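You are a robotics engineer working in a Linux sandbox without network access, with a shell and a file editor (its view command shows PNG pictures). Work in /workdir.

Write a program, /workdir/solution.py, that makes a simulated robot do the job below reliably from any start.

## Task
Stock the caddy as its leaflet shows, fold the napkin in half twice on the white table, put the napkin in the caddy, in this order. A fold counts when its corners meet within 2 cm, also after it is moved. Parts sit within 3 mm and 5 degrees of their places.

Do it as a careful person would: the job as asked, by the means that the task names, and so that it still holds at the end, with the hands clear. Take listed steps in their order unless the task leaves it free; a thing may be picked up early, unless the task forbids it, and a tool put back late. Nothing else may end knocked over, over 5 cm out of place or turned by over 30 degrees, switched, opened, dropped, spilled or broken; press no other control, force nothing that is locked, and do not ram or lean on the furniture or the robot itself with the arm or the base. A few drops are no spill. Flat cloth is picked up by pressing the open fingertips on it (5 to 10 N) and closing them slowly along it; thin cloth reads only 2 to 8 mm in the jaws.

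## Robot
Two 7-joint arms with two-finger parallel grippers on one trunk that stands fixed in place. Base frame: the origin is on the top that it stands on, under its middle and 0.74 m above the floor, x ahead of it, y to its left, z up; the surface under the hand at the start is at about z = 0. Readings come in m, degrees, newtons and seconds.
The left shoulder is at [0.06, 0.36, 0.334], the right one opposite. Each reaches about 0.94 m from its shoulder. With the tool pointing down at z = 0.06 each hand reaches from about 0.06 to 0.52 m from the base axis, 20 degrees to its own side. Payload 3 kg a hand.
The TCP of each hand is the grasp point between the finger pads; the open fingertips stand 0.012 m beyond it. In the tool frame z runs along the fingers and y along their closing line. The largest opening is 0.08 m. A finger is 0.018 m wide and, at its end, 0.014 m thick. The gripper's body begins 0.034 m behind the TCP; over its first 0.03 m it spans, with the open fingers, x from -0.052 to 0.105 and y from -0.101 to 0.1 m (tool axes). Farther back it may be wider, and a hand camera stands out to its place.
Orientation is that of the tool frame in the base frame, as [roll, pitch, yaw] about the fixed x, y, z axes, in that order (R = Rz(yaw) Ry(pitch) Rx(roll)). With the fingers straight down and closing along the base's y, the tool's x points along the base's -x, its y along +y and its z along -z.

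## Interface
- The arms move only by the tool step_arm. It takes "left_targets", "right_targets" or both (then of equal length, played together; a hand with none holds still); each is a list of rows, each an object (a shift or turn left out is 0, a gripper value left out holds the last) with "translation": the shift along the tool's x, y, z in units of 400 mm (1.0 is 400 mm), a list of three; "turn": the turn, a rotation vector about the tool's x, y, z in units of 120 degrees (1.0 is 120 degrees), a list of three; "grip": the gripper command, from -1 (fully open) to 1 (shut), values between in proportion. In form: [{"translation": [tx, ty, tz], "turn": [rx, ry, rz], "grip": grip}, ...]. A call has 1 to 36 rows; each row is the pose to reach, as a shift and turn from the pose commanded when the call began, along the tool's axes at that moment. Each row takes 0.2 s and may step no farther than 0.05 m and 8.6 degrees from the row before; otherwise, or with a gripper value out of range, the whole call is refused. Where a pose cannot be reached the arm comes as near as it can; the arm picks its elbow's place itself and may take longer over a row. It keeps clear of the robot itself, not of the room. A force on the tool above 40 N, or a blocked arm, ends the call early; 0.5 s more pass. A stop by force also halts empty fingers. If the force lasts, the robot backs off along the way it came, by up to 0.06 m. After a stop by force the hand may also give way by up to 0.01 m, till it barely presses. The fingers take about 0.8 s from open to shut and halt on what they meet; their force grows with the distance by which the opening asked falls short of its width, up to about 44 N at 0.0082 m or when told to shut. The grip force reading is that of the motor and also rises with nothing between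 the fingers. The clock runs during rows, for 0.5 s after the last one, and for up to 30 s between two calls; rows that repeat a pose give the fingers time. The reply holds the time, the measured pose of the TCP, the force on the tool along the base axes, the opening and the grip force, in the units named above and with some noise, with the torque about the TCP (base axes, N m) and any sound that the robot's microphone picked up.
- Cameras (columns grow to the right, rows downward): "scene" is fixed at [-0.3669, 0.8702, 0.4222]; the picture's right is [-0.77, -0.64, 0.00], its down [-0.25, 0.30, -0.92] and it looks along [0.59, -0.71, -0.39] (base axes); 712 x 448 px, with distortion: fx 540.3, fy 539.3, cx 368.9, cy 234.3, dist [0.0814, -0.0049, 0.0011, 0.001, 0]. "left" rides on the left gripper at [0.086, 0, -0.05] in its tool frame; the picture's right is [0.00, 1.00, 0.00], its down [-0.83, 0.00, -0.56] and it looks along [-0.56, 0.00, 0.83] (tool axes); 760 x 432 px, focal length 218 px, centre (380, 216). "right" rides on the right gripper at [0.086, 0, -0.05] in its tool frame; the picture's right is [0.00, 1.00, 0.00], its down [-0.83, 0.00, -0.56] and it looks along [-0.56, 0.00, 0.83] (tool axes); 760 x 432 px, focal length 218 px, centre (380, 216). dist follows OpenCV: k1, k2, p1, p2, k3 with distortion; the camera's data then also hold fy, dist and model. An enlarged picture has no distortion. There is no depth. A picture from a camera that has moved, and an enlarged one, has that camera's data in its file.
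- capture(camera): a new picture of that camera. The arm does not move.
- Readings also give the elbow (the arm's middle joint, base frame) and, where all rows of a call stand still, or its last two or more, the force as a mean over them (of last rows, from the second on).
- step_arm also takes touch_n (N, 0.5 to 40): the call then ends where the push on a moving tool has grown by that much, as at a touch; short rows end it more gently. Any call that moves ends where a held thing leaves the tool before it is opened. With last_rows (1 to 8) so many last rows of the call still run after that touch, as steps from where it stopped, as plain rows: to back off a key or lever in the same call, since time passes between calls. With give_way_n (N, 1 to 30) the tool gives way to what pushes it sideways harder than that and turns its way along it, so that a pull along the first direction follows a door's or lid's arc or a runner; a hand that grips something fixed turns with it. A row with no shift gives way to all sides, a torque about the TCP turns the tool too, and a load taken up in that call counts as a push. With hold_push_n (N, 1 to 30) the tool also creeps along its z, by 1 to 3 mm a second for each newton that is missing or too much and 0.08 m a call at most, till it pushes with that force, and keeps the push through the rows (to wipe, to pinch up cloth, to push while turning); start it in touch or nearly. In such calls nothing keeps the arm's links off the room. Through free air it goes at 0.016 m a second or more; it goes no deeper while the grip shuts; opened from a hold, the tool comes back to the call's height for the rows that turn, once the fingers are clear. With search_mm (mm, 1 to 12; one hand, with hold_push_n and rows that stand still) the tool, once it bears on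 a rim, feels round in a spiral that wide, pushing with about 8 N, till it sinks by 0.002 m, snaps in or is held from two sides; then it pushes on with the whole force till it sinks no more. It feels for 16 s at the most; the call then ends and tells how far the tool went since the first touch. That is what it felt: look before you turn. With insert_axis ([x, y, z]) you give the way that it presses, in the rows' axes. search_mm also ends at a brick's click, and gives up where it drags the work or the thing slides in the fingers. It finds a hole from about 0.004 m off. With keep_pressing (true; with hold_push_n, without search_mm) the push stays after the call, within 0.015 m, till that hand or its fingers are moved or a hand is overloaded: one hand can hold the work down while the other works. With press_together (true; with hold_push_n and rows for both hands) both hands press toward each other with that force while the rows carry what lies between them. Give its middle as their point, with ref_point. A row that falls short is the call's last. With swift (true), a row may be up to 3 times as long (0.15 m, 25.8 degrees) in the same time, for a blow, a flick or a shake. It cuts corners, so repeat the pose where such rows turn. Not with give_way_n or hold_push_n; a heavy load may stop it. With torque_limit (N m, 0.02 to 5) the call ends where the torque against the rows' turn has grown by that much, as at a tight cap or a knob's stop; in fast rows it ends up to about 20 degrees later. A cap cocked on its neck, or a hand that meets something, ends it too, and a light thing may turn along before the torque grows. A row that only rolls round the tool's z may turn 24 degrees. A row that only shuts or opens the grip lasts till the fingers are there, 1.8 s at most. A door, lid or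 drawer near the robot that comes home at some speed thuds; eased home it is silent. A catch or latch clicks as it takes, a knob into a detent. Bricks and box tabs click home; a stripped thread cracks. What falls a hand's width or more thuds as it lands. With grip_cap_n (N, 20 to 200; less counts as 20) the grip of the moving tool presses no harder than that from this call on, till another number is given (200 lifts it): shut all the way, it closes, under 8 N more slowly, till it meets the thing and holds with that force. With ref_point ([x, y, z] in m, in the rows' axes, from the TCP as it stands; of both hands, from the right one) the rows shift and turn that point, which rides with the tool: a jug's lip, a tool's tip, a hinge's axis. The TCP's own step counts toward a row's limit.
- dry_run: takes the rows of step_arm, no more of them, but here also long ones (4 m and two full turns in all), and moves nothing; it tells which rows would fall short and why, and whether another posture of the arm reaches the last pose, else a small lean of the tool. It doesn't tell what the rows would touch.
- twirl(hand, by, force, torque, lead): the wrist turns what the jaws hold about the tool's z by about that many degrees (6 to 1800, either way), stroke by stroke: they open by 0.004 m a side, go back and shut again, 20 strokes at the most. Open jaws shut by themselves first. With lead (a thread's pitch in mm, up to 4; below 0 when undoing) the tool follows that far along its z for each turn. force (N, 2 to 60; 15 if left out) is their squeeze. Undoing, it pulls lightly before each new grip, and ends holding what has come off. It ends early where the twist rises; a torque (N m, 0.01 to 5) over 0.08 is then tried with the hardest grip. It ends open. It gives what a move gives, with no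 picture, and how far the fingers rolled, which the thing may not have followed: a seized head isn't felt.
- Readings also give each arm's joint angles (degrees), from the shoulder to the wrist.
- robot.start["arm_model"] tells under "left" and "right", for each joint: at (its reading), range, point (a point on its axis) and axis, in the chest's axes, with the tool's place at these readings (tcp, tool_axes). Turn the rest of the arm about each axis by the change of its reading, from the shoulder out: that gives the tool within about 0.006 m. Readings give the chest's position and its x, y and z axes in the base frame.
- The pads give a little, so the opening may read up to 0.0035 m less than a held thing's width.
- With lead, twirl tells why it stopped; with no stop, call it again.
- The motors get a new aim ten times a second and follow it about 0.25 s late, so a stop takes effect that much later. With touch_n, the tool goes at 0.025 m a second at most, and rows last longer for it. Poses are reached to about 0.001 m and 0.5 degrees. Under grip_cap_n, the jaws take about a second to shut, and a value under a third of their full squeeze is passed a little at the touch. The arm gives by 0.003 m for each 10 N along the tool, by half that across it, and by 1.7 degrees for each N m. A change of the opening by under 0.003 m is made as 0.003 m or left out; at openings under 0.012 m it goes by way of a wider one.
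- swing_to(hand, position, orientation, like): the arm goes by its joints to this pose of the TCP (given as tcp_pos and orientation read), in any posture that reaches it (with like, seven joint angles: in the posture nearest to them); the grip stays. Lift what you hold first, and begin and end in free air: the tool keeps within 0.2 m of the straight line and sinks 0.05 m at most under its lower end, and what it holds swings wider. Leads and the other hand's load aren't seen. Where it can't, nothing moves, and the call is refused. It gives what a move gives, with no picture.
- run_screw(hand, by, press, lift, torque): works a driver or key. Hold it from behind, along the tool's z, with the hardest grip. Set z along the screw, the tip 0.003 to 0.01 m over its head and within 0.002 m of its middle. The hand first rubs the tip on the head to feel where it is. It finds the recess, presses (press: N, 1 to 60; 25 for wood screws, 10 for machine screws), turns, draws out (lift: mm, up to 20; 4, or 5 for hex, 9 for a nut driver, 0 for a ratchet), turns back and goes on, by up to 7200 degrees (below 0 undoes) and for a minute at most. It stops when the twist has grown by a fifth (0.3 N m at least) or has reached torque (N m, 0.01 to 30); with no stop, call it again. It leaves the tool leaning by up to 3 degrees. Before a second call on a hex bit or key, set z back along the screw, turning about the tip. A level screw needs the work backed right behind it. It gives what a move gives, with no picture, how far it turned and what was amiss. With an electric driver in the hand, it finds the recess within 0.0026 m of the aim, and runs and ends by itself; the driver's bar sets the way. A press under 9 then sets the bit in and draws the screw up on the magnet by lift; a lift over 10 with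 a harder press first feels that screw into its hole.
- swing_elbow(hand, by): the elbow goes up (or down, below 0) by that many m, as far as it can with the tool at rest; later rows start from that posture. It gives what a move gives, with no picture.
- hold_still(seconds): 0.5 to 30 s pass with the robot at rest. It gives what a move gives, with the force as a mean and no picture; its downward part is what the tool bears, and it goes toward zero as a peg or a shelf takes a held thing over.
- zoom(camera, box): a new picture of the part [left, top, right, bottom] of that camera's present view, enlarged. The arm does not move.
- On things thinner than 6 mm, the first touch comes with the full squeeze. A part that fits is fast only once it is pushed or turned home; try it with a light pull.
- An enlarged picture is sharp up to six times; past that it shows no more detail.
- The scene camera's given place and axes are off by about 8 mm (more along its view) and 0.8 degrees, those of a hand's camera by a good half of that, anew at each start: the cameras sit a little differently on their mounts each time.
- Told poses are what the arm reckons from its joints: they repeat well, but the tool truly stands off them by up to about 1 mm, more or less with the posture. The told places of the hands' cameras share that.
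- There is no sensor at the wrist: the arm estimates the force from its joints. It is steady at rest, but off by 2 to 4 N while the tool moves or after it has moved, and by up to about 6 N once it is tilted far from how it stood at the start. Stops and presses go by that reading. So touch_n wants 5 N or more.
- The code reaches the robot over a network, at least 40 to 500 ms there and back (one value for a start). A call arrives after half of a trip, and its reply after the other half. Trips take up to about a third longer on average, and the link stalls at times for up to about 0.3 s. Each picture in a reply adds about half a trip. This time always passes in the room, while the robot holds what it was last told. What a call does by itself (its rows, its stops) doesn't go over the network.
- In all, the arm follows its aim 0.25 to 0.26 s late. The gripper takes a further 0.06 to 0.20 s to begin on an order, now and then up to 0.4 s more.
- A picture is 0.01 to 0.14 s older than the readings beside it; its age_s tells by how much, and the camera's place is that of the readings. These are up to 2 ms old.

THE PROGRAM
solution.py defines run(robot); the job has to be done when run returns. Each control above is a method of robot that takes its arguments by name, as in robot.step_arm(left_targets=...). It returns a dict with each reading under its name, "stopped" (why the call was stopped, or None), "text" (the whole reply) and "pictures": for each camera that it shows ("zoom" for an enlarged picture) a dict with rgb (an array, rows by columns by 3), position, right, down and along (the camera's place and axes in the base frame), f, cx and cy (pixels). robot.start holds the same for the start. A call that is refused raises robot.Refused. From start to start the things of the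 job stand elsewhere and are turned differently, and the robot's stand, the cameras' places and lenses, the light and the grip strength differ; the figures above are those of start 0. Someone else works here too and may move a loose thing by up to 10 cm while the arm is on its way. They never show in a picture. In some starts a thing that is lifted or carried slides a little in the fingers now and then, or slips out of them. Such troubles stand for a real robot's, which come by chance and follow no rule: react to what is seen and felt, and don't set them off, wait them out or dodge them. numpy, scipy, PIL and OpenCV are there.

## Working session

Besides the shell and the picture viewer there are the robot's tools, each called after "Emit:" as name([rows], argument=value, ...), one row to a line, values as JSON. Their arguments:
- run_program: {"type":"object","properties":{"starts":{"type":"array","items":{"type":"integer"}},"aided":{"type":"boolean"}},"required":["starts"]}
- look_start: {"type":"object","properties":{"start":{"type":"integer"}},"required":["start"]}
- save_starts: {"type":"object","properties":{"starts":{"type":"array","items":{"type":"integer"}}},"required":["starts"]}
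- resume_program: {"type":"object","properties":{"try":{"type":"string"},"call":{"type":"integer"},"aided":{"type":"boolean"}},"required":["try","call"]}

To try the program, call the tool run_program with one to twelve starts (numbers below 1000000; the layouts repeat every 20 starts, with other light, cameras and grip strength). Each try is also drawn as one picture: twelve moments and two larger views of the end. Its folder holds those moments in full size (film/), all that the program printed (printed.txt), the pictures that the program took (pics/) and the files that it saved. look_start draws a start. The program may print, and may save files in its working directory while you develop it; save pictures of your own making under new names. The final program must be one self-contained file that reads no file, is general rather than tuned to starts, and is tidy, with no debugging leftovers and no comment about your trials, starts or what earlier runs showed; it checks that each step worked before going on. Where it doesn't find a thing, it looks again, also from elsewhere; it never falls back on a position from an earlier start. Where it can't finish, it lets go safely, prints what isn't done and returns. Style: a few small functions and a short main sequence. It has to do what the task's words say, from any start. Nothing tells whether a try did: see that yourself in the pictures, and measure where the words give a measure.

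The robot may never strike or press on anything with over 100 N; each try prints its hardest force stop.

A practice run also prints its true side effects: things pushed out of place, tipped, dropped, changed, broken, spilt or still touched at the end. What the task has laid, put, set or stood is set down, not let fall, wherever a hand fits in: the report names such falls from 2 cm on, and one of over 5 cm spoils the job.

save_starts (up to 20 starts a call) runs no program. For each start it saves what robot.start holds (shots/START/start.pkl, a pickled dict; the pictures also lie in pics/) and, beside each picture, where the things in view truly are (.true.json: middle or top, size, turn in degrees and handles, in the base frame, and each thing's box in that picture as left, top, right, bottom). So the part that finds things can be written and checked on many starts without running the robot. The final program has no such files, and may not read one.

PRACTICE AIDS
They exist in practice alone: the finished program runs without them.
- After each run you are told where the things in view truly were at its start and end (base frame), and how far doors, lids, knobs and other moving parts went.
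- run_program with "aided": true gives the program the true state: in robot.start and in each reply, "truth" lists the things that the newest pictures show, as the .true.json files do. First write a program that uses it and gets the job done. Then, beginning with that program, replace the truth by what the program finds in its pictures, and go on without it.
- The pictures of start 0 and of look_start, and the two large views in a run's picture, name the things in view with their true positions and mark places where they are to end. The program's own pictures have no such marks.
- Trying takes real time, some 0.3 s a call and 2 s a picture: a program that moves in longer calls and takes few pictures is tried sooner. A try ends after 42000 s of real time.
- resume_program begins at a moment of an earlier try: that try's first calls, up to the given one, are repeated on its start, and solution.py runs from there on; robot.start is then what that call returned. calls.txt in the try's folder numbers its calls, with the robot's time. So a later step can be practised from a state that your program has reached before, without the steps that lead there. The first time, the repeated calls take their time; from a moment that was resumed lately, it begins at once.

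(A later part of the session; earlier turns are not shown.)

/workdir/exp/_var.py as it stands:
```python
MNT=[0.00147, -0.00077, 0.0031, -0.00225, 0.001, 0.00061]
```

```bash
cd /workdir; sed -n 260,490p src/60_cloth.py; cat exp/e26.py exp/cl.py exp/dev.py exp/mounts.py
```

```text
def second_hold(arms, napkin):
    """A piece of hem by a corner next to the held one. Near the opposite corner, the halves would hang together."""
    held = arms.pose("left").spot
    farthest = min(length(napkin.outline - held).max() - 0.07, CLOTH)
    corners = [tip.spot for tip in napkin.tips() if tip.merit > 0.3 and 0.22 < length(tip.spot - held) < farthest]

    def score(edge):
        away = length(edge.spot - held)
        by_corner = any(length(edge.spot - corner) < 0.06 for corner in corners)
        return edge.merit + 0.3 * by_corner - 5 * max(away - farthest, 0.24 - away, 0)

    edges = [edge for edge in napkin.edges() if length(edge.spot - held) > 0.215]
    return first_workable(arms, "right", napkin, edge_grasps("right", edges, score, [0]))


def take_second_hold(arms):
    """The right hand tries another hem if it gets nothing or more than one ply."""
    grasp = second_hold(arms, see_napkin(arms))
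    with suppress(Trouble):
        pinch(arms, {"right": grasp})
        if arms.gap("right") < 0.0025:
            return
        arms.failed_spots.append(grasp.spot)
    let_go(arms, ["right"])
    pinch(arms, {"right": second_hold(arms, see_napkin(arms))})


def next_corner(arms, napkin):
    """A pinch at the corner where the hem from the left hand's corner ends, if that lies bare."""
    held = arms.pose("left").spot
    tips = [tip for tip in sorted(napkin.tips(), key=lambda tip: -heading(tip.spot - held))
            if tip.merit > 0.05 and 0.18 < length(tip.spot - held) < 0.325 and heading(tip.spot - held) > -35]
    return first_workable(arms, "right", napkin, corner_grasps("right", napkin, tips))


def shake_out(arms, napkin):
    """The left hand keeps a corner. Laid out with any piece of hem, the cloth bares the next corner for the right."""
    arms.swing("right", ASIDE["right"])
    pinch(arms, {"left": first_hold(arms, napkin)})
    draw_out(arms, napkin.heaped)
    arms.failed_spots.append(arms.pose("left").spot)
    take_second_hold(arms)
    lay_taut(arms, 0.05, ["right"])
    arms.move("left", Pose(*ANCHOR, 0.05, -10), speed=0.1)
    pinch(arms, {"right": next_corner(arms, see_napkin(arms))})
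    lay_taut(arms, 0.022, SIDE)


def slide(arms, start, end, turn):
    """The left hand presses on the napkin at one spot and slides it to another, turning it on the way."""
    grasp = Pose(*start, 0, -60 - turn / 2)
    arms.swing("right", ASIDE["right"])
    hover(arms, {"left": grasp}, 0.07)
    arms.move("left", skimming(grasp))
    arms.grip(["left"], [0.07] * 5, hold_push_n=8)
    pivot = Pose(*TURNTABLE, arms.pose("left").z, grasp.yaw)
    turned = pivot._replace(yaw=grasp.yaw + turn)
    arms.move("left", pivot, turned, turned.shifted(end - TURNTABLE), speed=0.05, hold_push_n=8)
    print('   slid',vu(start),vu(end),round(turn)) #DEBUG


def hem_holds(arms, napkin):
    """A pinch for each hand near the ends of a long hem that faces away from the robot, or None."""
    for right, left in napkin.sides():
        bearing, long = heading(left - right), length(left - right)
        if napkin.heaped or not 0.24 < long < 0.36 or abs(wrapped(bearing - AHEAD - 80)) > 40:
            continue
        merit = np.mean([napkin.weave(spot, bearing) for spot in napkin.nearest(np.linspace(right, left, 7)[1:-1])])
        grasps = {}
        for hand, end in (("right", right), ("left", left)):
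            spots = napkin.nearest(end - SIDE[hand] * np.arange(0.016, 0.08, 0.004)[:, None] * towards(bearing))
            grasps[hand] = first_workable(arms, hand, napkin, [
                Pose(*(spot + 0.034 * towards(bearing + 90)), 0, bearing - 180) for spot in spots])
        print('   hem',vu(right),vu(left),int(1000*long),round(bearing-130),'%.2f'%merit,[bool(g) for g in grasps.values()]) #DEBUG
        if (merit > 0.25 and all(grasps.values())
                and length(grasps["left"].spot - grasps["right"].spot) > max(0.205, long - 0.08)):
            return grasps
    return None


def shape(napkin, ahead, across, stray, bearing=AHEAD):
    """The napkin's corners, if it lies as a rectangle with its sides in those ranges, else None."""
    corners = napkin.frame(bearing)
    sides, (least, most) = length(np.roll(corners, -1, 0) - corners), np.transpose([ahead, across] * 2)
    strays = [*length(napkin.nearest(corners) - corners),
              *(abs(cv2.pointPolygonTest(np.float32(corners), spot, True)) for spot in napkin.outline)]
    if (sides>least-0.05).all(): print('   shape',np.round(1000*sides).astype(int).tolist(),np.round(1000*np.array(strays[:4])).astype(int).tolist(),round(1000*max(strays[4:])),'dg',round(1000*float(np.diff(length(corners[:2]-corners[2:]))[0]))) #DEBUG
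    return corners if np.all((least < sides) & (sides < most)) and max(strays) < stray else None


def lying(arms, *shaped):
    """Stands back and gives the napkin and its corners, provided that it has that shape."""
    stand_back(arms)
    napkin = see_napkin(arms)
    corners = shape(napkin, *shaped)
    if corners is None:
        raise Trouble("the napkin does not lie straight")
    return napkin, corners


def spread(arms):
    """Shakes the napkin out, then smooths it by its far hem till it lies square. Gives its corners."""
    smoothed = 0
    for _ in range(12):
        stand_back(arms)
        napkin = see_napkin(arms)
        corners = shape(napkin, (0.278, 0.335), (0.316, 0.342), 0.008 + 0.002 * smoothed)
        if smoothed >= 2 and corners is not None:
            return corners
        grasps = hem_holds(arms, napkin) if smoothed < 5 else None
        if not grasps and not first_hold(arms, napkin):
            break
        with suppress(Trouble):
            if grasps:
                pinch(arms, grasps)
                lay_taut(arms, 0.022, SIDE, shaking=False)
            else:
                smoothed = 0
                shake_out(arms, napkin)
            smoothed += 1
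    raise Trouble("the napkin would not lie open")


def crosswise(corners):
    return heading(corners[2:].sum(0) - corners[:2].sum(0))


def fold_first(arms, corners):
    """Lifted by the middles of two opposite hems, the napkin hangs in halves and is laid down so."""
    grasps = {}
    for hand, near, far in (("right", *corners[:2]), ("left", *corners[:1:-1])):
        along, left = towards(heading(far - near) + np.array([0, 90]))
        grasp = Pose(*(far - CLOTH / 2 * along - SIDE[hand] * 0.014 * left), 0, heading(-left))
        grasps[hand] = eased(arms, hand, grasp)
    pinch(arms, grasps)
    apart = span(arms) + 0.003
    lift(arms, bench(0.03, -0.025), HANG + 0.05, AHEAD, apart)
    shot(arms,'hang1') #DEBUG
    lay_halves(arms, abreast(arms, bench(-0.072, -0.022), 0.022, AHEAD, apart), AHEAD + 180)


def place_strip(arms, napkin, corners):
    """The inner ply creeps out in the second fold, so the end where it falls short goes to the right.

    Tells whether that has turned the first crease away from the robot.
    """
    reverse = bool(napkin.overhang(corners[1], crosswise(corners)) < 0)
    print('   overhang %.1f'%(napkin.overhang(corners[1], crosswise(corners))*29/6.283)) #DEBUG
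    slide(arms, corners.mean(0), STRIP_MIDDLE, wrapped(STRIP_BEARING - crosswise(corners)) - 180 * reverse)
    return reverse


def brush(arms, starts, way):
    """The fingertips pass close over the cloth, which pushes curls and rucks out over its edge."""
    arms.travel({hand: [arms.pose(hand).shifted(up=0.03), skimming(start).shifted(up=0.04), skimming(start)]
                 for hand, start in starts.items()}, gap=0.014)
    arms.travel({hand: [skimming(start).shifted(way)] for hand, start in starts.items()}, speed=0.08)
    cz(arms,'brushed') #DEBUG


def fold_second(arms, corners):
    """Both hands take the right end by its corners, turn it over, set it down low and brush it flat."""
    left, along = towards(crosswise(corners)), towards(heading(corners[1] - corners[0]))
    near = Pose(*(corners[0] + 0.022 * along + (TAB - 0.0285) * left), 0, crosswise(corners) - 90, 0, 2)
    grasps = {"right": near, "left": near.shifted(0.125 * along)._replace(tilt=33)}
    runs = {"right": corners[3] - corners[0], "left": corners[2] - corners[1]}
    for hand in grasps:
        arms.swing(hand, grasps[hand].shifted(0.035 * SIDE[hand] * along, 0.115))
    arms.travel({hand: [grasp.height(0.045)] for hand, grasp in grasps.items()}, gap=0.057)
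    gather(arms, grasps, 0.057, pinning=left)
    cz(arms,'pinched') #DEBUG
    arc = towards(np.arange(30, 181, 25)) * (-0.5, 1) + (0.5, 0)
    arms.travel({hand: [arms.pose(hand)._replace(z=0.025 + 0.005 * share + 0.1 * rise, lean=0)
                        .shifted(share * (run - 2 * TAB * left)).leaning(crosswise(corners), 16 * min(1, 1.2 * share))
                        for share, rise in arc] for hand, run in runs.items()}, speed=0.12)
    check_hold(arms, SIDE)
    cz(arms,'down') #DEBUG
    arms.grip(SIDE, [0.04])
    arms.travel({hand: [arms.pose(hand).shifted(0.06 * left, 0.006)] for hand in SIDE}, speed=0.1)
    cz(arms,'swept') #DEBUG
    for _ in range(2):
        brush(arms, {hand: grasps[hand].shifted(run - 0.115 * left, -0.0005) for hand, run in runs.items()}, 0.135 * left)
    arms.travel({hand: [grasps[hand].shifted(run).height(0.07), grasps[hand].shifted(0.9 * run).height(0.15)]
                 for hand, run in runs.items()}, gap=WIDEST)


def take_closed_corner(arms):
    """All plies are joined where the creases meet, so they follow a pull there without shifting on each other."""
    for depth in (0.031, 0.038, 0.034, 0.042):
        corners = lying(arms, *SQUARE)[1]
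        tip = corners[corners[:, 1].argmin()]
        inward = heading(corners.mean(0) - tip)
        grasps = {"right": eased(arms, "right", Pose(*(tip + depth * towards(inward)), 0, inward))}
        hover(arms, grasps, 0.052)
        with suppress(Trouble):
            return gather(arms, grasps, 0.052, 0.014)
    raise Trouble("the folded napkin could not be picked up")


def stow(arms, caddy):
    """Draws the folded napkin low over the caddy's rim into the tray."""
    take_closed_corner(arms)
    shot(arms,'pinch3'); report(arms,'pinch') #DEBUG
    route = [Pose(*caddy.spot(TRAY_MIDDLE + pose.spot), pose.z, caddy.angle + pose.yaw, *pose[4:]) for pose in TOW]
    arms.move("right", arms.pose("right").height(0.025), *route[:2], speed=0.07)
    check_hold(arms, ["right"])
    report(arms,'gate') #DEBUG
    arms.move("right", *route[2:], speed=0.07)
    report(arms,'in') #DEBUG
    arms.grip(["right"], [0.02, 0.04], rises=[0.001, 0.003])
    arms.move("right", arms.pose("right").shifted(up=0.05), Pose(*caddy.spot(), 0.2, 30, 20, 5))


def fetch(arms, caddy):
    """The right hand brings the napkin to the bench from in or near the caddy."""
    napkin, standing = see_tray(arms, caddy), {part: caddy.seat(part) for part in PARTS}
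    depths = ndimage.distance_transform_edt(napkin.mask)[napkin.mask]
    for spot, yaw in product(napkin.spots[np.argsort(-depths)[::25]], (0, -25)):
        grasp = eased(arms, "right", Pose(*spot, TRAY_FLOOR * (caddy.beyond(spot) < 0), yaw))
        if grasp.tilt < 36 and clearance(grasp.shifted(up=0.014), OPEN_HAND, caddy, standing) > 0.003:
            break
    else:
        raise Trouble("the napkin cannot be handled where it lies")
    arms.move("right", grasp.height(0.25), grasp.height(0.05), gap=PLEAT)
    gather(arms, {"right": grasp}, PLEAT)
    arms.move("right", grasp.height(0.33), Pose(*BENCH, 0.3, 0), Pose(*bench(0, 0.03), 0.05, 0), speed=0.14)
def around(a,spot,reach,k,z=0.17):
    old=KIND[0]; KIND[0]=k
    for turn in (120,0,-120):
        a.move('right',Pose(*spot,z,a.links['right'].middle_yaw(spot)+turn),speed=0.25); look(a,spot,reach,0.005)
    KIND[0]=old
def main(a):
    global CAP
    CAP=1130
    a.swing('left',ASIDE['left'])
    caddy=Caddy(0.357,-0.52,0.)
    with suppress(Trouble): caddy=stock_caddy(a)
    a.move('right',a.pose('right').height(0.22),gap=WIDEST); print('MOUNT',a.mount.round(5).tolist(),caddy)
    for _ in range(8):
      stowing=False
      try:
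        KIND[0]='spread'; fold_first(a,spread(a)); KIND[0]='fold1'
        rev=place_strip(a,*lying(a,*STRIP)); KIND[0]='fold1b'
        q=lying(a,*STRIP)[1]; around(a,q.mean(0),0.19,'st1',0.2)
        fold_second(a,q); KIND[0]='fold2'
        q=lying(a,*SQUARE)[1]; around(a,q.mean(0),0.135,'st2')
        slide(a,q.mean(0),LAUNCH,wrapped(LAUNCH_BEARING-heading(q.mean(0)-q[int(rev)]))); stand_back(a)
        KIND[0]='survey'; caddy=survey(a,PARTS,[],caddy)[0]; print('CADDY',caddy,a.mount.round(5).tolist()); KIND[0]='fold3'
        stowing=True; stow(a,caddy); KIND[0]='tray'
        around(a,caddy.spot(TRAY_MIDDLE),0.15,'st3',0.19)
        n=see_tray(a,caddy); report(a,'TRAY'); q=shape(n,*SQUARE,caddy.angle); print('TIME',a.now['time_s'],None if q is None else caddy.beyond(q,TRAY_SIZE,TRAY_MIDDLE))
      except (Trouble,ValueError,IndexError,TypeError,AttributeError,cv2.error) as e:
        if not isinstance(e,Trouble): import traceback; traceback.print_exc(file=__import__('sys').stdout)
        if a.pose('right').y<-0.3 and a.pose('right').z<0.2: a.grip(['right'],[0.04]); a.move('right',a.pose('right').height(0.25))
      if stowing:
        KIND[0]='fetch'
        for _ in range(3):
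          try:
            stand_back(a)
            with suppress(Trouble):
                if see_napkin(a).outline[:,1].min()>-0.38: break
            fetch(a,caddy)
          except Trouble:
            if a.pose('right').y<-0.3 and a.pose('right').z<0.2: a.grip(['right'],[0.04]); a.move('right',a.pose('right').height(0.25))
_see=see_napkin
def see_napkin(a):
    n=_see(a); print("   A%.2f"%(n.area/CLOTH**2))
    if KIND[0]!='spread': report(a,KIND[0])
    return n

def P(*v): return np.array(v,float)
def vu(p): return np.round(1000*(np.array(p)[...,:2]-BENCH)@BENCH_AXES.T).astype(int).tolist()
def nap(a,tag=''):
    t=truth(a,'napkin')
    if t:
        c=np.array(t[0]['own_corners'])
        print('   T',tag,vu(c),'z',np.round(c[:,2]*1000).astype(int),'open',t[0]['lies_open'],'top',t[0]['top_z'])
        return c
def gaps(c,tag=''):
    if c is not None: print('   GAPS',tag,{f'{i}{j}':int(1000*length(c[i]-c[j])) for i,j in combinations(range(4),2) if length(c[i]-c[j])<0.12})
_look=look
KIND=['survey']
def look(a,*x):
    v=_look(a,*x); note(a,KIND[0])
    if KIND[0]!='survey': nap(a,KIND[0])
    return v
def shot(a,tag,cam='right',box=None):
    a.call('zoom',camera=cam,box=box) if box else a.call('capture',camera=cam)
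    note(a,tag); return nap(a,tag)
def corners(a):
    t=truth(a,'napkin'); return np.array(t[0]['own_corners']) if t else None
def draglay(a,h,d,drop,run,z1=0.02):
    p=a.pose(h)
    return [p.height(drop+0.03).shifted(-0.02*d),p.height(drop+0.03).shifted((run-drop-0.05)*d),p.height(drop-0.02).shifted((run-drop+0.02)*d),p.height(0.035).shifted((run-0.025)*d),p.height(z1).shifted(run*d)]
def begin(a):
    s=which(a); a.mount=np.array(MOUNTS[s]); a.swing('left',ASIDE['left']); return s

def cz(a,tag):
    t=truth(a,'napkin')
    if t: c=np.array(t[0]['own_corners']); print('  ',tag,str(vu(c)).replace(', ',','),np.round(1000*c[:,2]).astype(int),t[0]['top_z'])
def report(a,tag):
    cz(a,tag); gaps(corners(a),tag)

import time, pickle
from itertools import combinations
np.set_printoptions(precision=4, suppress=True, linewidth=200)
LOG=[]
_call=Arms.call
STD=('time_s','left_','right_','chest','left j','right j')
def _dbg(self,name,**kw):
    if self.now['time_s']>CAP: raise RuntimeError('cap')
    r=_call(self,name,**kw)
    LOG.append((name,kw,{k:v for k,v in self.now.items() if k not in('pictures','arm_model')}))
    if name in('step_arm','hold_still','swing_to','swing_elbow') and VERB:
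        hs=[h for h in SIDE if h+'_targets' in kw or kw.get('hand')==h] or SIDE
        extra=' | '.join(l for l in r['text'].split('\n') if not l.startswith(STD))
        opt={k:v for k,v in kw.items() if 'targets' not in k and k not in('position','orientation','like','hand','insert_axis')}
        print(f"#{len(LOG)} t={r['time_s']}",*[f"{h[0]} {self.pose(h).place} {np.round(self.pose(h)[3:]).astype(int)} F{r[h+'_ft_force']} g{self.gap(h)}/{r[h+'_grasp_force']}" for h in hs],opt or '',extra[:170])
    return r
Arms.call=_dbg
VERB=False
Trouble.__init__=lambda s,m:(print('TROUBLE',m),Exception.__init__(s,m))[1]
CAP=200
def dump():
    pickle.dump(LOG,open('log.pkl','wb'))
def truth(arms,name):
    return [t for t in arms.now.get('truth',[]) if t['name']==name]
def run(robot):
    t=time.time()
    try: main(Arms(robot))
    except Exception as e:
        import traceback; print('EXC',repr(e),[(f.name,f.lineno) for f in traceback.extract_tb(e.__traceback__)])
    finally:
        dump(); print('real',time.time()-t, time.strftime('%H:%M:%S')); print('.\n'*3+' '*2500)
KEYS= [(0.5487, -0.1106, 0.3148), (0.5551, -0.0698, 0.2702), (0.5526, -0.0891, 0.3403), (0.5119, -0.0772, 0.2455), (0.6273, -0.0347, 0.3399), (0.5533, -0.0859, 0.2898), (0.4854, -0.0008, 0.3099), (0.5508, -0.1007, 0.2924), (0.5492, -0.1087, 0.2578), (0.5919, -0.1164, 0.2392), (0.5491, -0.1075, 0.2732), (0.5564, -0.0925, 0.2858), (0.4851, -0.0014, 0.3195), (0.5563, -0.06, 0.2754), (0.567, -0.0413, 0.3465), (0.4853, -0.0061, 0.2427), (0.523, -0.022, 0.3162), (0.5816, -0.1031, 0.344), (0.5497, -0.1054, 0.3307), (0.55, -0.1029, 0.328)]
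def which(a):
    d=np.linalg.norm(np.array(KEYS)-a.pose('left').place,axis=1)
    return int(d.argmin()) if d.min()<0.002 else None
META=[]
def note(a,kind,part=None):
    META.append((len(LOG),kind,part,a.now.get('truth'))); pickle.dump(META,open('meta.pkl','wb'))

def P(*v): return np.array(v,float)
def nap(a):
    t=truth(a,'napkin')
    if t:
        c=np.array(t[0]['own_corners'])
        print('   napkin',t[0]['own_corners'],t[0]['lies_open'],t[0]['top_z'])
        return c

MOUNTS={0: [-0.0002, 0.00117, 0.01656, 0.00115, -0.00339, -0.00244], 1: [0.00098, -0.00397, -0.00179, 0.00277, -0.00521, -0.00148], 2: [-0.0021, -0.00162, -0.00543, 0.00172, 0.00071, -0.00011], 3: [0.00231, -0.00021, -0.00252, 0.00878, -0.00437, -0.00299], 4: [-0.0014, 0.00308, 0.00374, 0.00502, -0.00057, 0.00144], 5: [0.00162, -0.00066, -0.00565, 0.00247, 0.00485, 0.00273], 6: [-0.00251, 0.00013, 0.00031, 0.00227, 0.0047, 0.0027], 7: [0.00277, -0.00144, 0.00131, 0.00359, -0.00133, -0.00033], 10: [-0.00187, 0.00508, -0.00901, -0.00423, -0.00326, -0.00097], 11: [-0.00053, 0.00044, 0.00325, -0.00139, 0.00224, 0.00067], 8: [-0.00114, 0.00196, -0.00497, -0.00146, 0.00287, 0.00224], 9: [0.00373, 0.00048, -0.00663, 0.00049, -0.00075, -3e-05]}

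MOUNTS.update({12:[0.00065, -0.00185, 0.0048, 0.00883, -0.00079, 0.00068],13:[0.00184, 0.00114, -0.00088, -0.00113, 0.00024, -6e-05],14:[-0.00038, -0.00096, 0.00568, 0.00501, -0.00517, -0.00387],15:[-0.00583, -0.00076, 0.00024, -0.00092, 0.00075, -0.00062]})

MOUNTS.update({16: [0.002, 0.00328, 0.00037, 0.00631, 0.00571, 0.0031], 17: [-0.00061, 0.00172, 0.00851, 0.0011, -0.00082, -0.00085], 18: [-0.00618, 7e-05, -0.00112, 0.00728, -0.00304, -0.00252], 19: [-0.00728, -0.00095, -0.00128, -0.00172, -0.00236, -0.00174]})
```

```bash
cd /workdir; cat an.py; cat p.sh var.sh; ls runs/108_start66 runs/108_start66/pics | head -150 | tr '\n' ' '; grep -v "^#" runs/108_start66/printed.txt | sed -n '/MOUNT/,$p' | cut -c1-220 | head -120
```

```text
from sq import *
import sys,os
class Fake(Arms):
    def __init__(s,now):
        s.now=now; s.links=LK; s.failed_spots=[]; s.mount=np.zeros(6)
def states(run):
    """all cloth looks: (start, index, napkin, readings, true corners)"""
    f=f'view/states_{run}.pkl'
    if not os.path.exists(f):
        out=[]
        for d in sorted(glob.glob(f'runs/{run}_*')):
            if not os.path.exists(d+'/meta.pkl'): continue
            L=pickle.load(open(d+'/log.pkl','rb')); M=pickle.load(open(d+'/meta.pkl','rb')); s=int(d.split('start')[1])
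            for j,(m,(k,p,pf,tr)) in enumerate([x for x in zip(M,metas(d)) if x[1][0]!='survey']):
                t=[t for t in tr or [] if t['name']=='napkin']
                now={a:b for a,b in L[m[0]-1][2].items() if a!='truth'}
                out.append((s,j,k,pf,now,np.array(t[0]['own_corners']) if t else None))
        pickle.dump(out,open(f,'wb'))
    return pickle.load(open(f,'rb'))
def napk(s,pf): return Napkin(Chart(View(loadpic(pf),np.array(MOUNTS.get(s,[0]*6),float)),BENCH,0.3,0.002))
def pic(n,c,label,gs=(),tips=False,size=240,crop=None):
    im=np.ascontiguousarray(n.chart.rgb.astype(np.uint8))
    for g in gs: drawg(im,n.chart,g,(0,200,0))
    if tips:
        for t in n.tips(): cv2.putText(im,'%.2f'%t.merit,px(n.chart,t.spot+0.02*towards(t.inward+180)),0,0.45,(0,0,0),1)
    if c is not None:
        for i,q in enumerate(c): cv2.circle(im,px(n.chart,q),3,(0,0,255),-1); cv2.putText(im,str(i),px(n.chart,q),0,0.55,(0,0,255),2)
    cv2.putText(im,label,(3,im.shape[0]-8),0,0.6,(0,90,0),2)
    return cv2.resize(im,(size,size),interpolation=cv2.INTER_AREA)
def save(ims,n=8):
    ims=list(ims)
    while len(ims)%n: ims.append(ims[0]*0+255)
    cv2.imwrite('view/m.jpg',np.vstack([np.hstack(ims[i:i+n]) for i in range(0,len(ims),n)])[...,::-1])
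if __name__=='__main__':
    ims=[]
    for s,j,k,pf,now,c in states(sys.argv[1]):
        a=Fake(now)
        if a.gap('left')<0.01 and length(a.pose('left').spot-ANCHOR)<0.01:
            n=napk(s,pf); ims.append(pic(n,c,f'{s}/{j}',[next_corner(a,n)],True))
    print(len(ims)); lo=int(sys.argv[2]); save(ims[lo:lo+56])
#!/bin/bash
date; for d in runs/$1*; do echo $d; grep -E -v "^[. ]*$|^   T |side" $d/printed.txt | cut -c1-200; done; rm -f view/m.jpg; python3 pv.py "$@"
#!/bin/bash
echo "$2" > exp/_var.py; ./build.sh exp/mounts.py exp/cl.py exp/$1.py exp/_var.py
runs/108_start66: calls.txt film film.png log.pkl meta.pkl pics printed.txt solution.py  runs/108_start66/pics: 000_left.json 000_left.png 000_right.json 000_right.png 000_scene.json 000_scene.png 004_right.json 004_right.png 007_zoom.json 007_zoom.png 009_zoom.json 009_zoom.png 012_zoom.json 012_zoom.png 014_zoom.json 014_zoom.png 019_zoom.json 019_zoom.png 022_zoom.json 022_zoom.png 036_zoom.json 036_zoom.png 041_zoom.json 041_zoom.png 043_zoom.json 043_zoom.png 058_zoom.json 058_zoom.png 063_zoom.json 063_zoom.png 066_zoom.json 066_zoom.png 084_zoom.json 084_zoom.png 089_zoom.json 089_zoom.png 091_zoom.json 091_zoom.png 106_zoom.json 106_zoom.png 111_zoom.json 111_zoom.png 113_zoom.json 113_zoom.png 130_zoom.json 130_zoom.png 135_zoom.json 135_zoom.png 137_zoom.json 137_zoom.png 154_zoom.json 154_zoom.png 158_zoom.json 158_zoom.png 161_zoom.json 161_zoom.png 177_zoom.json 177_zoom.png 182_zoom.json 182_zoom.png 184_zoom.json 184_zoom.png 201_zoom.json 201_zoom.png 204_zoom.json 204_zoom.png 217_zoom.json 217_zoom.png 233_zoom.json 233_zoom.png 248_zoom.json 248_zoom.png 264_zoom.json 264_zoom.png 280_zoom.json 280_zoom.png 290_zoom.json 290_zoom.png 309_zoom.json 309_zoom.png 326_zoom.json 326_zoom.png 345_zoom.json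 345_zoom.png 360_zoom.json 360_zoom.png 375_zoom.json 375_zoom.png 384_right.json 384_right.png 391_zoom.json 391_zoom.png 403_zoom.json 403_zoom.png 405_zoom.json 405_zoom.png 407_zoom.json 407_zoom.png 409_zoom.json 409_zoom.png 428_zoom.json 428_zoom.png 430_zoom.json 430_zoom.png 432_zoom.json 432_zoom.png 434_zoom.json 434_zoom.png 447_right.json 447_right.png 449_zoom.json 449_zoom.png 451_zoom.json 451_zoom.png 453_zoom.json 453_zoom.png 455_zoom.json 455_zoom.png 457_zoom.json 457_zoom.png 464_right.json 464_right.png 470_zoom.json 470_zoom.png 472_zoom.json 472_zoom.png 474_zoom.json 474_zoom.png 476_zoom.json 476_zoom.png 478_zoom.json 478_zoom.png 481_zoom.json 481_zoom.png 492_zoom.json 492_zoom.png 494_zoom.json 494_zoom.png 508_zoom.json MOUNT [-0.00204, 0.0024, -0.00114, 0.00195, 0.00491, 0.00228] Caddy(x=np.float64(0.3558486039028299), y=np.float64(-0.519821856054407), angle=np.float64(-0.2686161254265613))
   T spread [[-153, -157], [-57, -116], [95, -76], [-89, -47]] z [4 1 1 6] open 0.22 top 0.069
   A0.21
   pinch ('left', [51, -69], -154, 0, 0.002, 36) 304
   T spread [[74, -111], [128, 25], [154, 312], [78, 109]] z [10  1 76  1] open 0.31 top 0.079
   A0.31
   pinch ('right', [34, -23], 72, 7, 0.002, 36) 333
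   taut 0.384 [-5, 1]
   T spread [[-17, -214], [114, 32], [-117, 240], [13, -36]] z [ 3 19 40  1] open 0.52 top 0.048
   A0.52
   pinch ('right', [86, 56], 79, 0, 0.002, 34) 368
   taut 0.232 [-3, 2]
   T spread [[108, -246], [-115, -197], [-93, 87], [120, 81]] z [ 1 13  5  6] open 0.69 top 0.035
   A0.69
   hem [107, -248] [122, 79] 326 -3 0.34 [True, True]
   pinch ('right', [86, -214], -53, 0, 0.0022, 36) ('left', [92, 66], -53, 0, 0.002, 36) 417
   taut 0.300 [-3, 0]
   T spread [[-105, -194], [85, -159], [158, 92], [-101, 133]] z [ 1 11  1  4] open 0.71 top 0.037
   A0.71
   shape [240, 275, 296, 317] [23, 9, 10, 1] 17 dg -51
   hem [84, -162] [154, 90] 261 -16 0.35 [True, True]
   pinch ('right', [52, -135], -66, 0, 0.0022, 36) ('left', [119, 81], -66, 0, 0.0022, 36) 453
   taut 0.251 [-1, 1]
   T spread [[46, -255], [-99, -172], [-107, 96], [148, 55]] z [ 1 17  2  3] open 0.68 top 0.032
   A0.70
   hem [62, -260] [147, 51] 322 -15 0.33 [True, False]
   pinch ('left', [126, 16], 29, 0, 0.002, 36) 487
   T spread [[209, 62], [62, 54], [-80, 278], [146, 251]] z [ 2 17 10 37] open 0.56 top 0.083
   A0.58
   reshut [('right', 0.0066, 5.1)]
   reshut [('right', 0.0031, 7.6)]
   pinch ('right', [-18, 126], 72, 19, 0.002, 28) 521
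   taut 0.292 [-3, 0]
   T spread [[109, 81], [-50, -97], [-137, -1], [-77, 198]] z [ 1 19  1  3] open 0.56 top 0.052
   A0.60
   pinch ('right', [82, 61], 187, 0, 0.002, 36) 561
   elbow left [98, -17, -46, 128, -13, 64, -2]
   taut 0.250 [-3, 2]
   T spread [[-105, -177], [144, -163], [155, 152], [-92, 52]] z [ 4 19  6  6] open 0.86 top 0.025
   A0.87
   shape [302, 328, 287, 323] [3, 13, 2, 35] 27 dg -3
   hem [144, -177] [151, 150] 327 -1 0.41 [True, True]
   reshut [('right', 0.0066, 0.0), ('left', 0.0066, 0.0)]
   reshut [('right', 0.0026, 4.6), ('left', 0.0024, 5.0)]
   pinch ('right', [118, -162], -51, 0, 0.0022, 32) ('left', [119, 134], -51, 0, 0.0022, 30) 619
   taut 0.311 [-3, 0]
   T spread [[145, -190], [-106, -156], [-102, 154], [119, 128]] z [ 1 11  9  3] open 0.82 top 0.025
   A0.84
   shape [285, 317, 282, 332] [6, 1, 25, 6] 19 dg 12
   hem [144, -191] [152, 97] 288 -2 0.38 [True, True]
   pinch ('right', [112, -174], -51, 0, 0.002, 35) ('left', [120, 81], -52, 0, 0.002, 36) 651
   taut 0.264 [-2, 0]
   T spread [[-105, -182], [145, -165], [161, 150], [-98, 128]] z [ 4  9  1 35] open 0.89 top 0.035
   A0.90
   shape [296, 324, 298, 336] [1, 15, 3, 16] 15 dg 0
   hem [145, -178] [159, 147] 325 -2 0.39 [True, True]
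   pinch ('right', [120, -163], -52, 0, 0.0022, 36) ('left', [129, 131], -53, 0, 0.002, 36) 687
   taut 0.306 [-1, 0]
   T spread [[147, -202], [-102, -170], [-102, 151], [162, 129]] z [ 1 10  2  1] open 0.86 top 0.018
   A0.87
   shape [284, 332, 287, 331] [3, 4, 3, 5] 11 dg 10
   pinch ('right', [-16, -180], -54, 9, 0.0022, 25) ('left', [-1, 123], -54, 0, 0.002, 36) 722
   T hang1 [[32, -207], [32, -180], [29, 142], [54, 124]] z [60 47 32 42] open 0.11 top 0.2
   landed [[56,-202],[56,-173],[73,146],[71,131]] [1 4 1 4] 0.027
   T fold1 [[60, -195], [58, -169], [72, 147], [70, 132]] z [1 4 1 4] open 0.52 top 0.013
   A0.50
   fold1 [[60,-195],[58,-169],[72,147],[70,132]] [1 4 1 4] 0.013
   GAPS fold1 {'01': 26, '23': 15}
   shape [159, 342, 162, 337] [4, 14, 3, 1] 12 dg 4
   overhang -5.8
   slid [-8, -28] [11, -49] -175
   T fold1b [[-78, 110], [-73, 85], [-54, -226], [-52, -214]] z [1 3 1 3] open 0.52 top 0.012
   A0.50
   fold1b [[-78,110],[-73,85],[-54,-226],[-52,-214]] [1 3 1 3] 0.012
   GAPS fold1b {'01': 25, '23': 12}
   shape [164, 340, 159, 338] [2, 3, 5, 12] 10 dg 6
   T st1 [[-78, 110], [-73, 85], [-54, -226], [-52, -214]] z [1 3 1 3] open 0.52 top 0.012
   T st1 [[-78, 110], [-73, 85], [-54, -226], [-52, -214]] z [1 3 1 3] open 0.52 top 0.012
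   T st1 [[-78, 110], [-73, 85], [-54, -226], [-52, -214]] z [1 3 1 3] open 0.52 top 0.012
   pinch ('right', [-29, -185], 46, 0, 0.0024, 36) ('left', [88, -176], 46, 33, 0.0033, 36) 799
   pinched [[-76,108],[-72,84],[-50,-200],[-50,-188]] [ 1  4  2 36] 0.036
   down [[-76,112],[-71,85],[-72,48],[-76,71]] [ 2  2 22 50] 0.05
   swept [[-76,111],[-71,85],[-84,113],[-83,116]] [ 1  2 10  1] 0.019
   brushed [[-89,113],[-77,88],[-99,117],[-98,115]] [1 2 1 1] 0.017
   brushed [[-103,112],[-87,90],[-111,112],[-111,113]] [1 2 2 1] 0.017
   T fold2 [[-103, 112], [-87, 90], [-111, 112], [-111, 113]] z [1 2 2 1] open 0.26 top 0.017
   A0.25
   fold2 [[-103,112],[-87,90],[-111,112],[-111,113]] [1 2 2 1] 0.017
   GAPS fold2 {'01': 27, '02': 7, '03': 8, '12': 33, '13': 34, '23': 1}
   shape [167, 163, 163, 167] [5, 0, 3, 6] 5 dg 3
   T st2 [[-103, 112], [-87, 90], [-111, 112], [-111, 113]] z [1 2 2 1] open 0.26 top 0.017
   T st2 [[-103, 112], [-87, 90], [-111, 112], [-111, 113]] z [1 2 2 1] open 0.26 top 0.017
   T st2 [[-103, 112], [-87, 90], [-111, 112], [-111, 113]] z [1 2 2 1] open 0.26 top 0.017
   slid [2, 80] [84, 93] -125
CADDY Caddy(x=np.float64(0.3567171809835711), y=np.float64(-0.518893173206555), angle=np.float64(-0.6510946186226221)) [-0.00148, 0.00346, 0.00038, -0.00455, 0.00751, 0.00303]
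   T fold3 [[169, 162], [141, 162], [173, 170], [173, 169]] z [1 2 2 1] open 0.26 top 0.017
   A0.25
   fold3 [[169,162],[141,162],[173,170],[173,169]] [1 2 2 1] 0.017
   GAPS fold3 {'01': 27, '02': 8, '03': 8, '12': 32, '13': 32, '23': 1}
   shape [162, 165, 166, 166] [4, 2, 6, 0] 11 dg -1
   pinch ('right', [17, 37], 81, 14, 0.0022, 36) 903
   T pinch3 [[166, 159], [137, 157], [166, 159], [168, 158]] z [1 2 3 1] open 0.24 top 0.025
   pinch [[166,159],[137,157],[166,159],[168,158]] [1 2 3 1] 0.025
   GAPS pinch {'01': 29, '02': 2, '03': 2, '12': 29, '13': 31, '23': 2}
   gate [[-11,-31],[-40,-30],[-11,-31],[-9,-31]] [1 2 3 1] 0.057
   GAPS gate {'01': 28, '02': 2, '03': 2, '12': 28, '13': 30, '23': 3}
   in [[-191,-255],[-205,-238],[-195,-256],[-191,-257]] [ 9 16 12  9] 0.035
   GAPS in {'01': 23, '02': 5, '03': 2, '12': 20, '13': 24, '23': 5}
   T st3 [[-190, -254], [-204, -237], [-194, -254], [-190, -256]] z [ 9 16 13  9] open 0.26 top 0.034
   T st3 [[-190, -254], [-204, -237], [-194, -254], [-190, -256]] z [ 9 16 13  9] open 0.26 top 0.034
   T st3 [[-190, -254], [-204, -237], [-194, -254], [-190, -256]] z [ 9 16 13  9] open 0.26 top 0.034
   T tray [[-190, -254], [-204, -237], [-194, -254], [-190, -256]] z [ 9 16 13  9] open 0.26 top 0.034
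   TRAY [[-190,-254],[-204,-237],[-194,-254],[-190,-256]] [ 9 16 13  9] 0.034
   GAPS TRAY {'01': 23, '02': 5, '03': 1, '12': 20, '13': 24, '23': 5}
   shape [165, 176, 168, 149] [4, 10, 22, 1] 32 dg -18
TIME 936.4 None
   T fetch [[-190, -254], [-204, -237], [-194, -254], [-190, -256]] z [ 9 16 13  9] open 0.26 top 0.034
TROUBLE the napkin is not in sight
   T fetch [[-190, -254], [-204, -237], [-194, -254], [-190, -256]] z [ 9 16 13  9] open 0.26 top 0.034
   reshut [('right', 0.0125, 0.5)]
```

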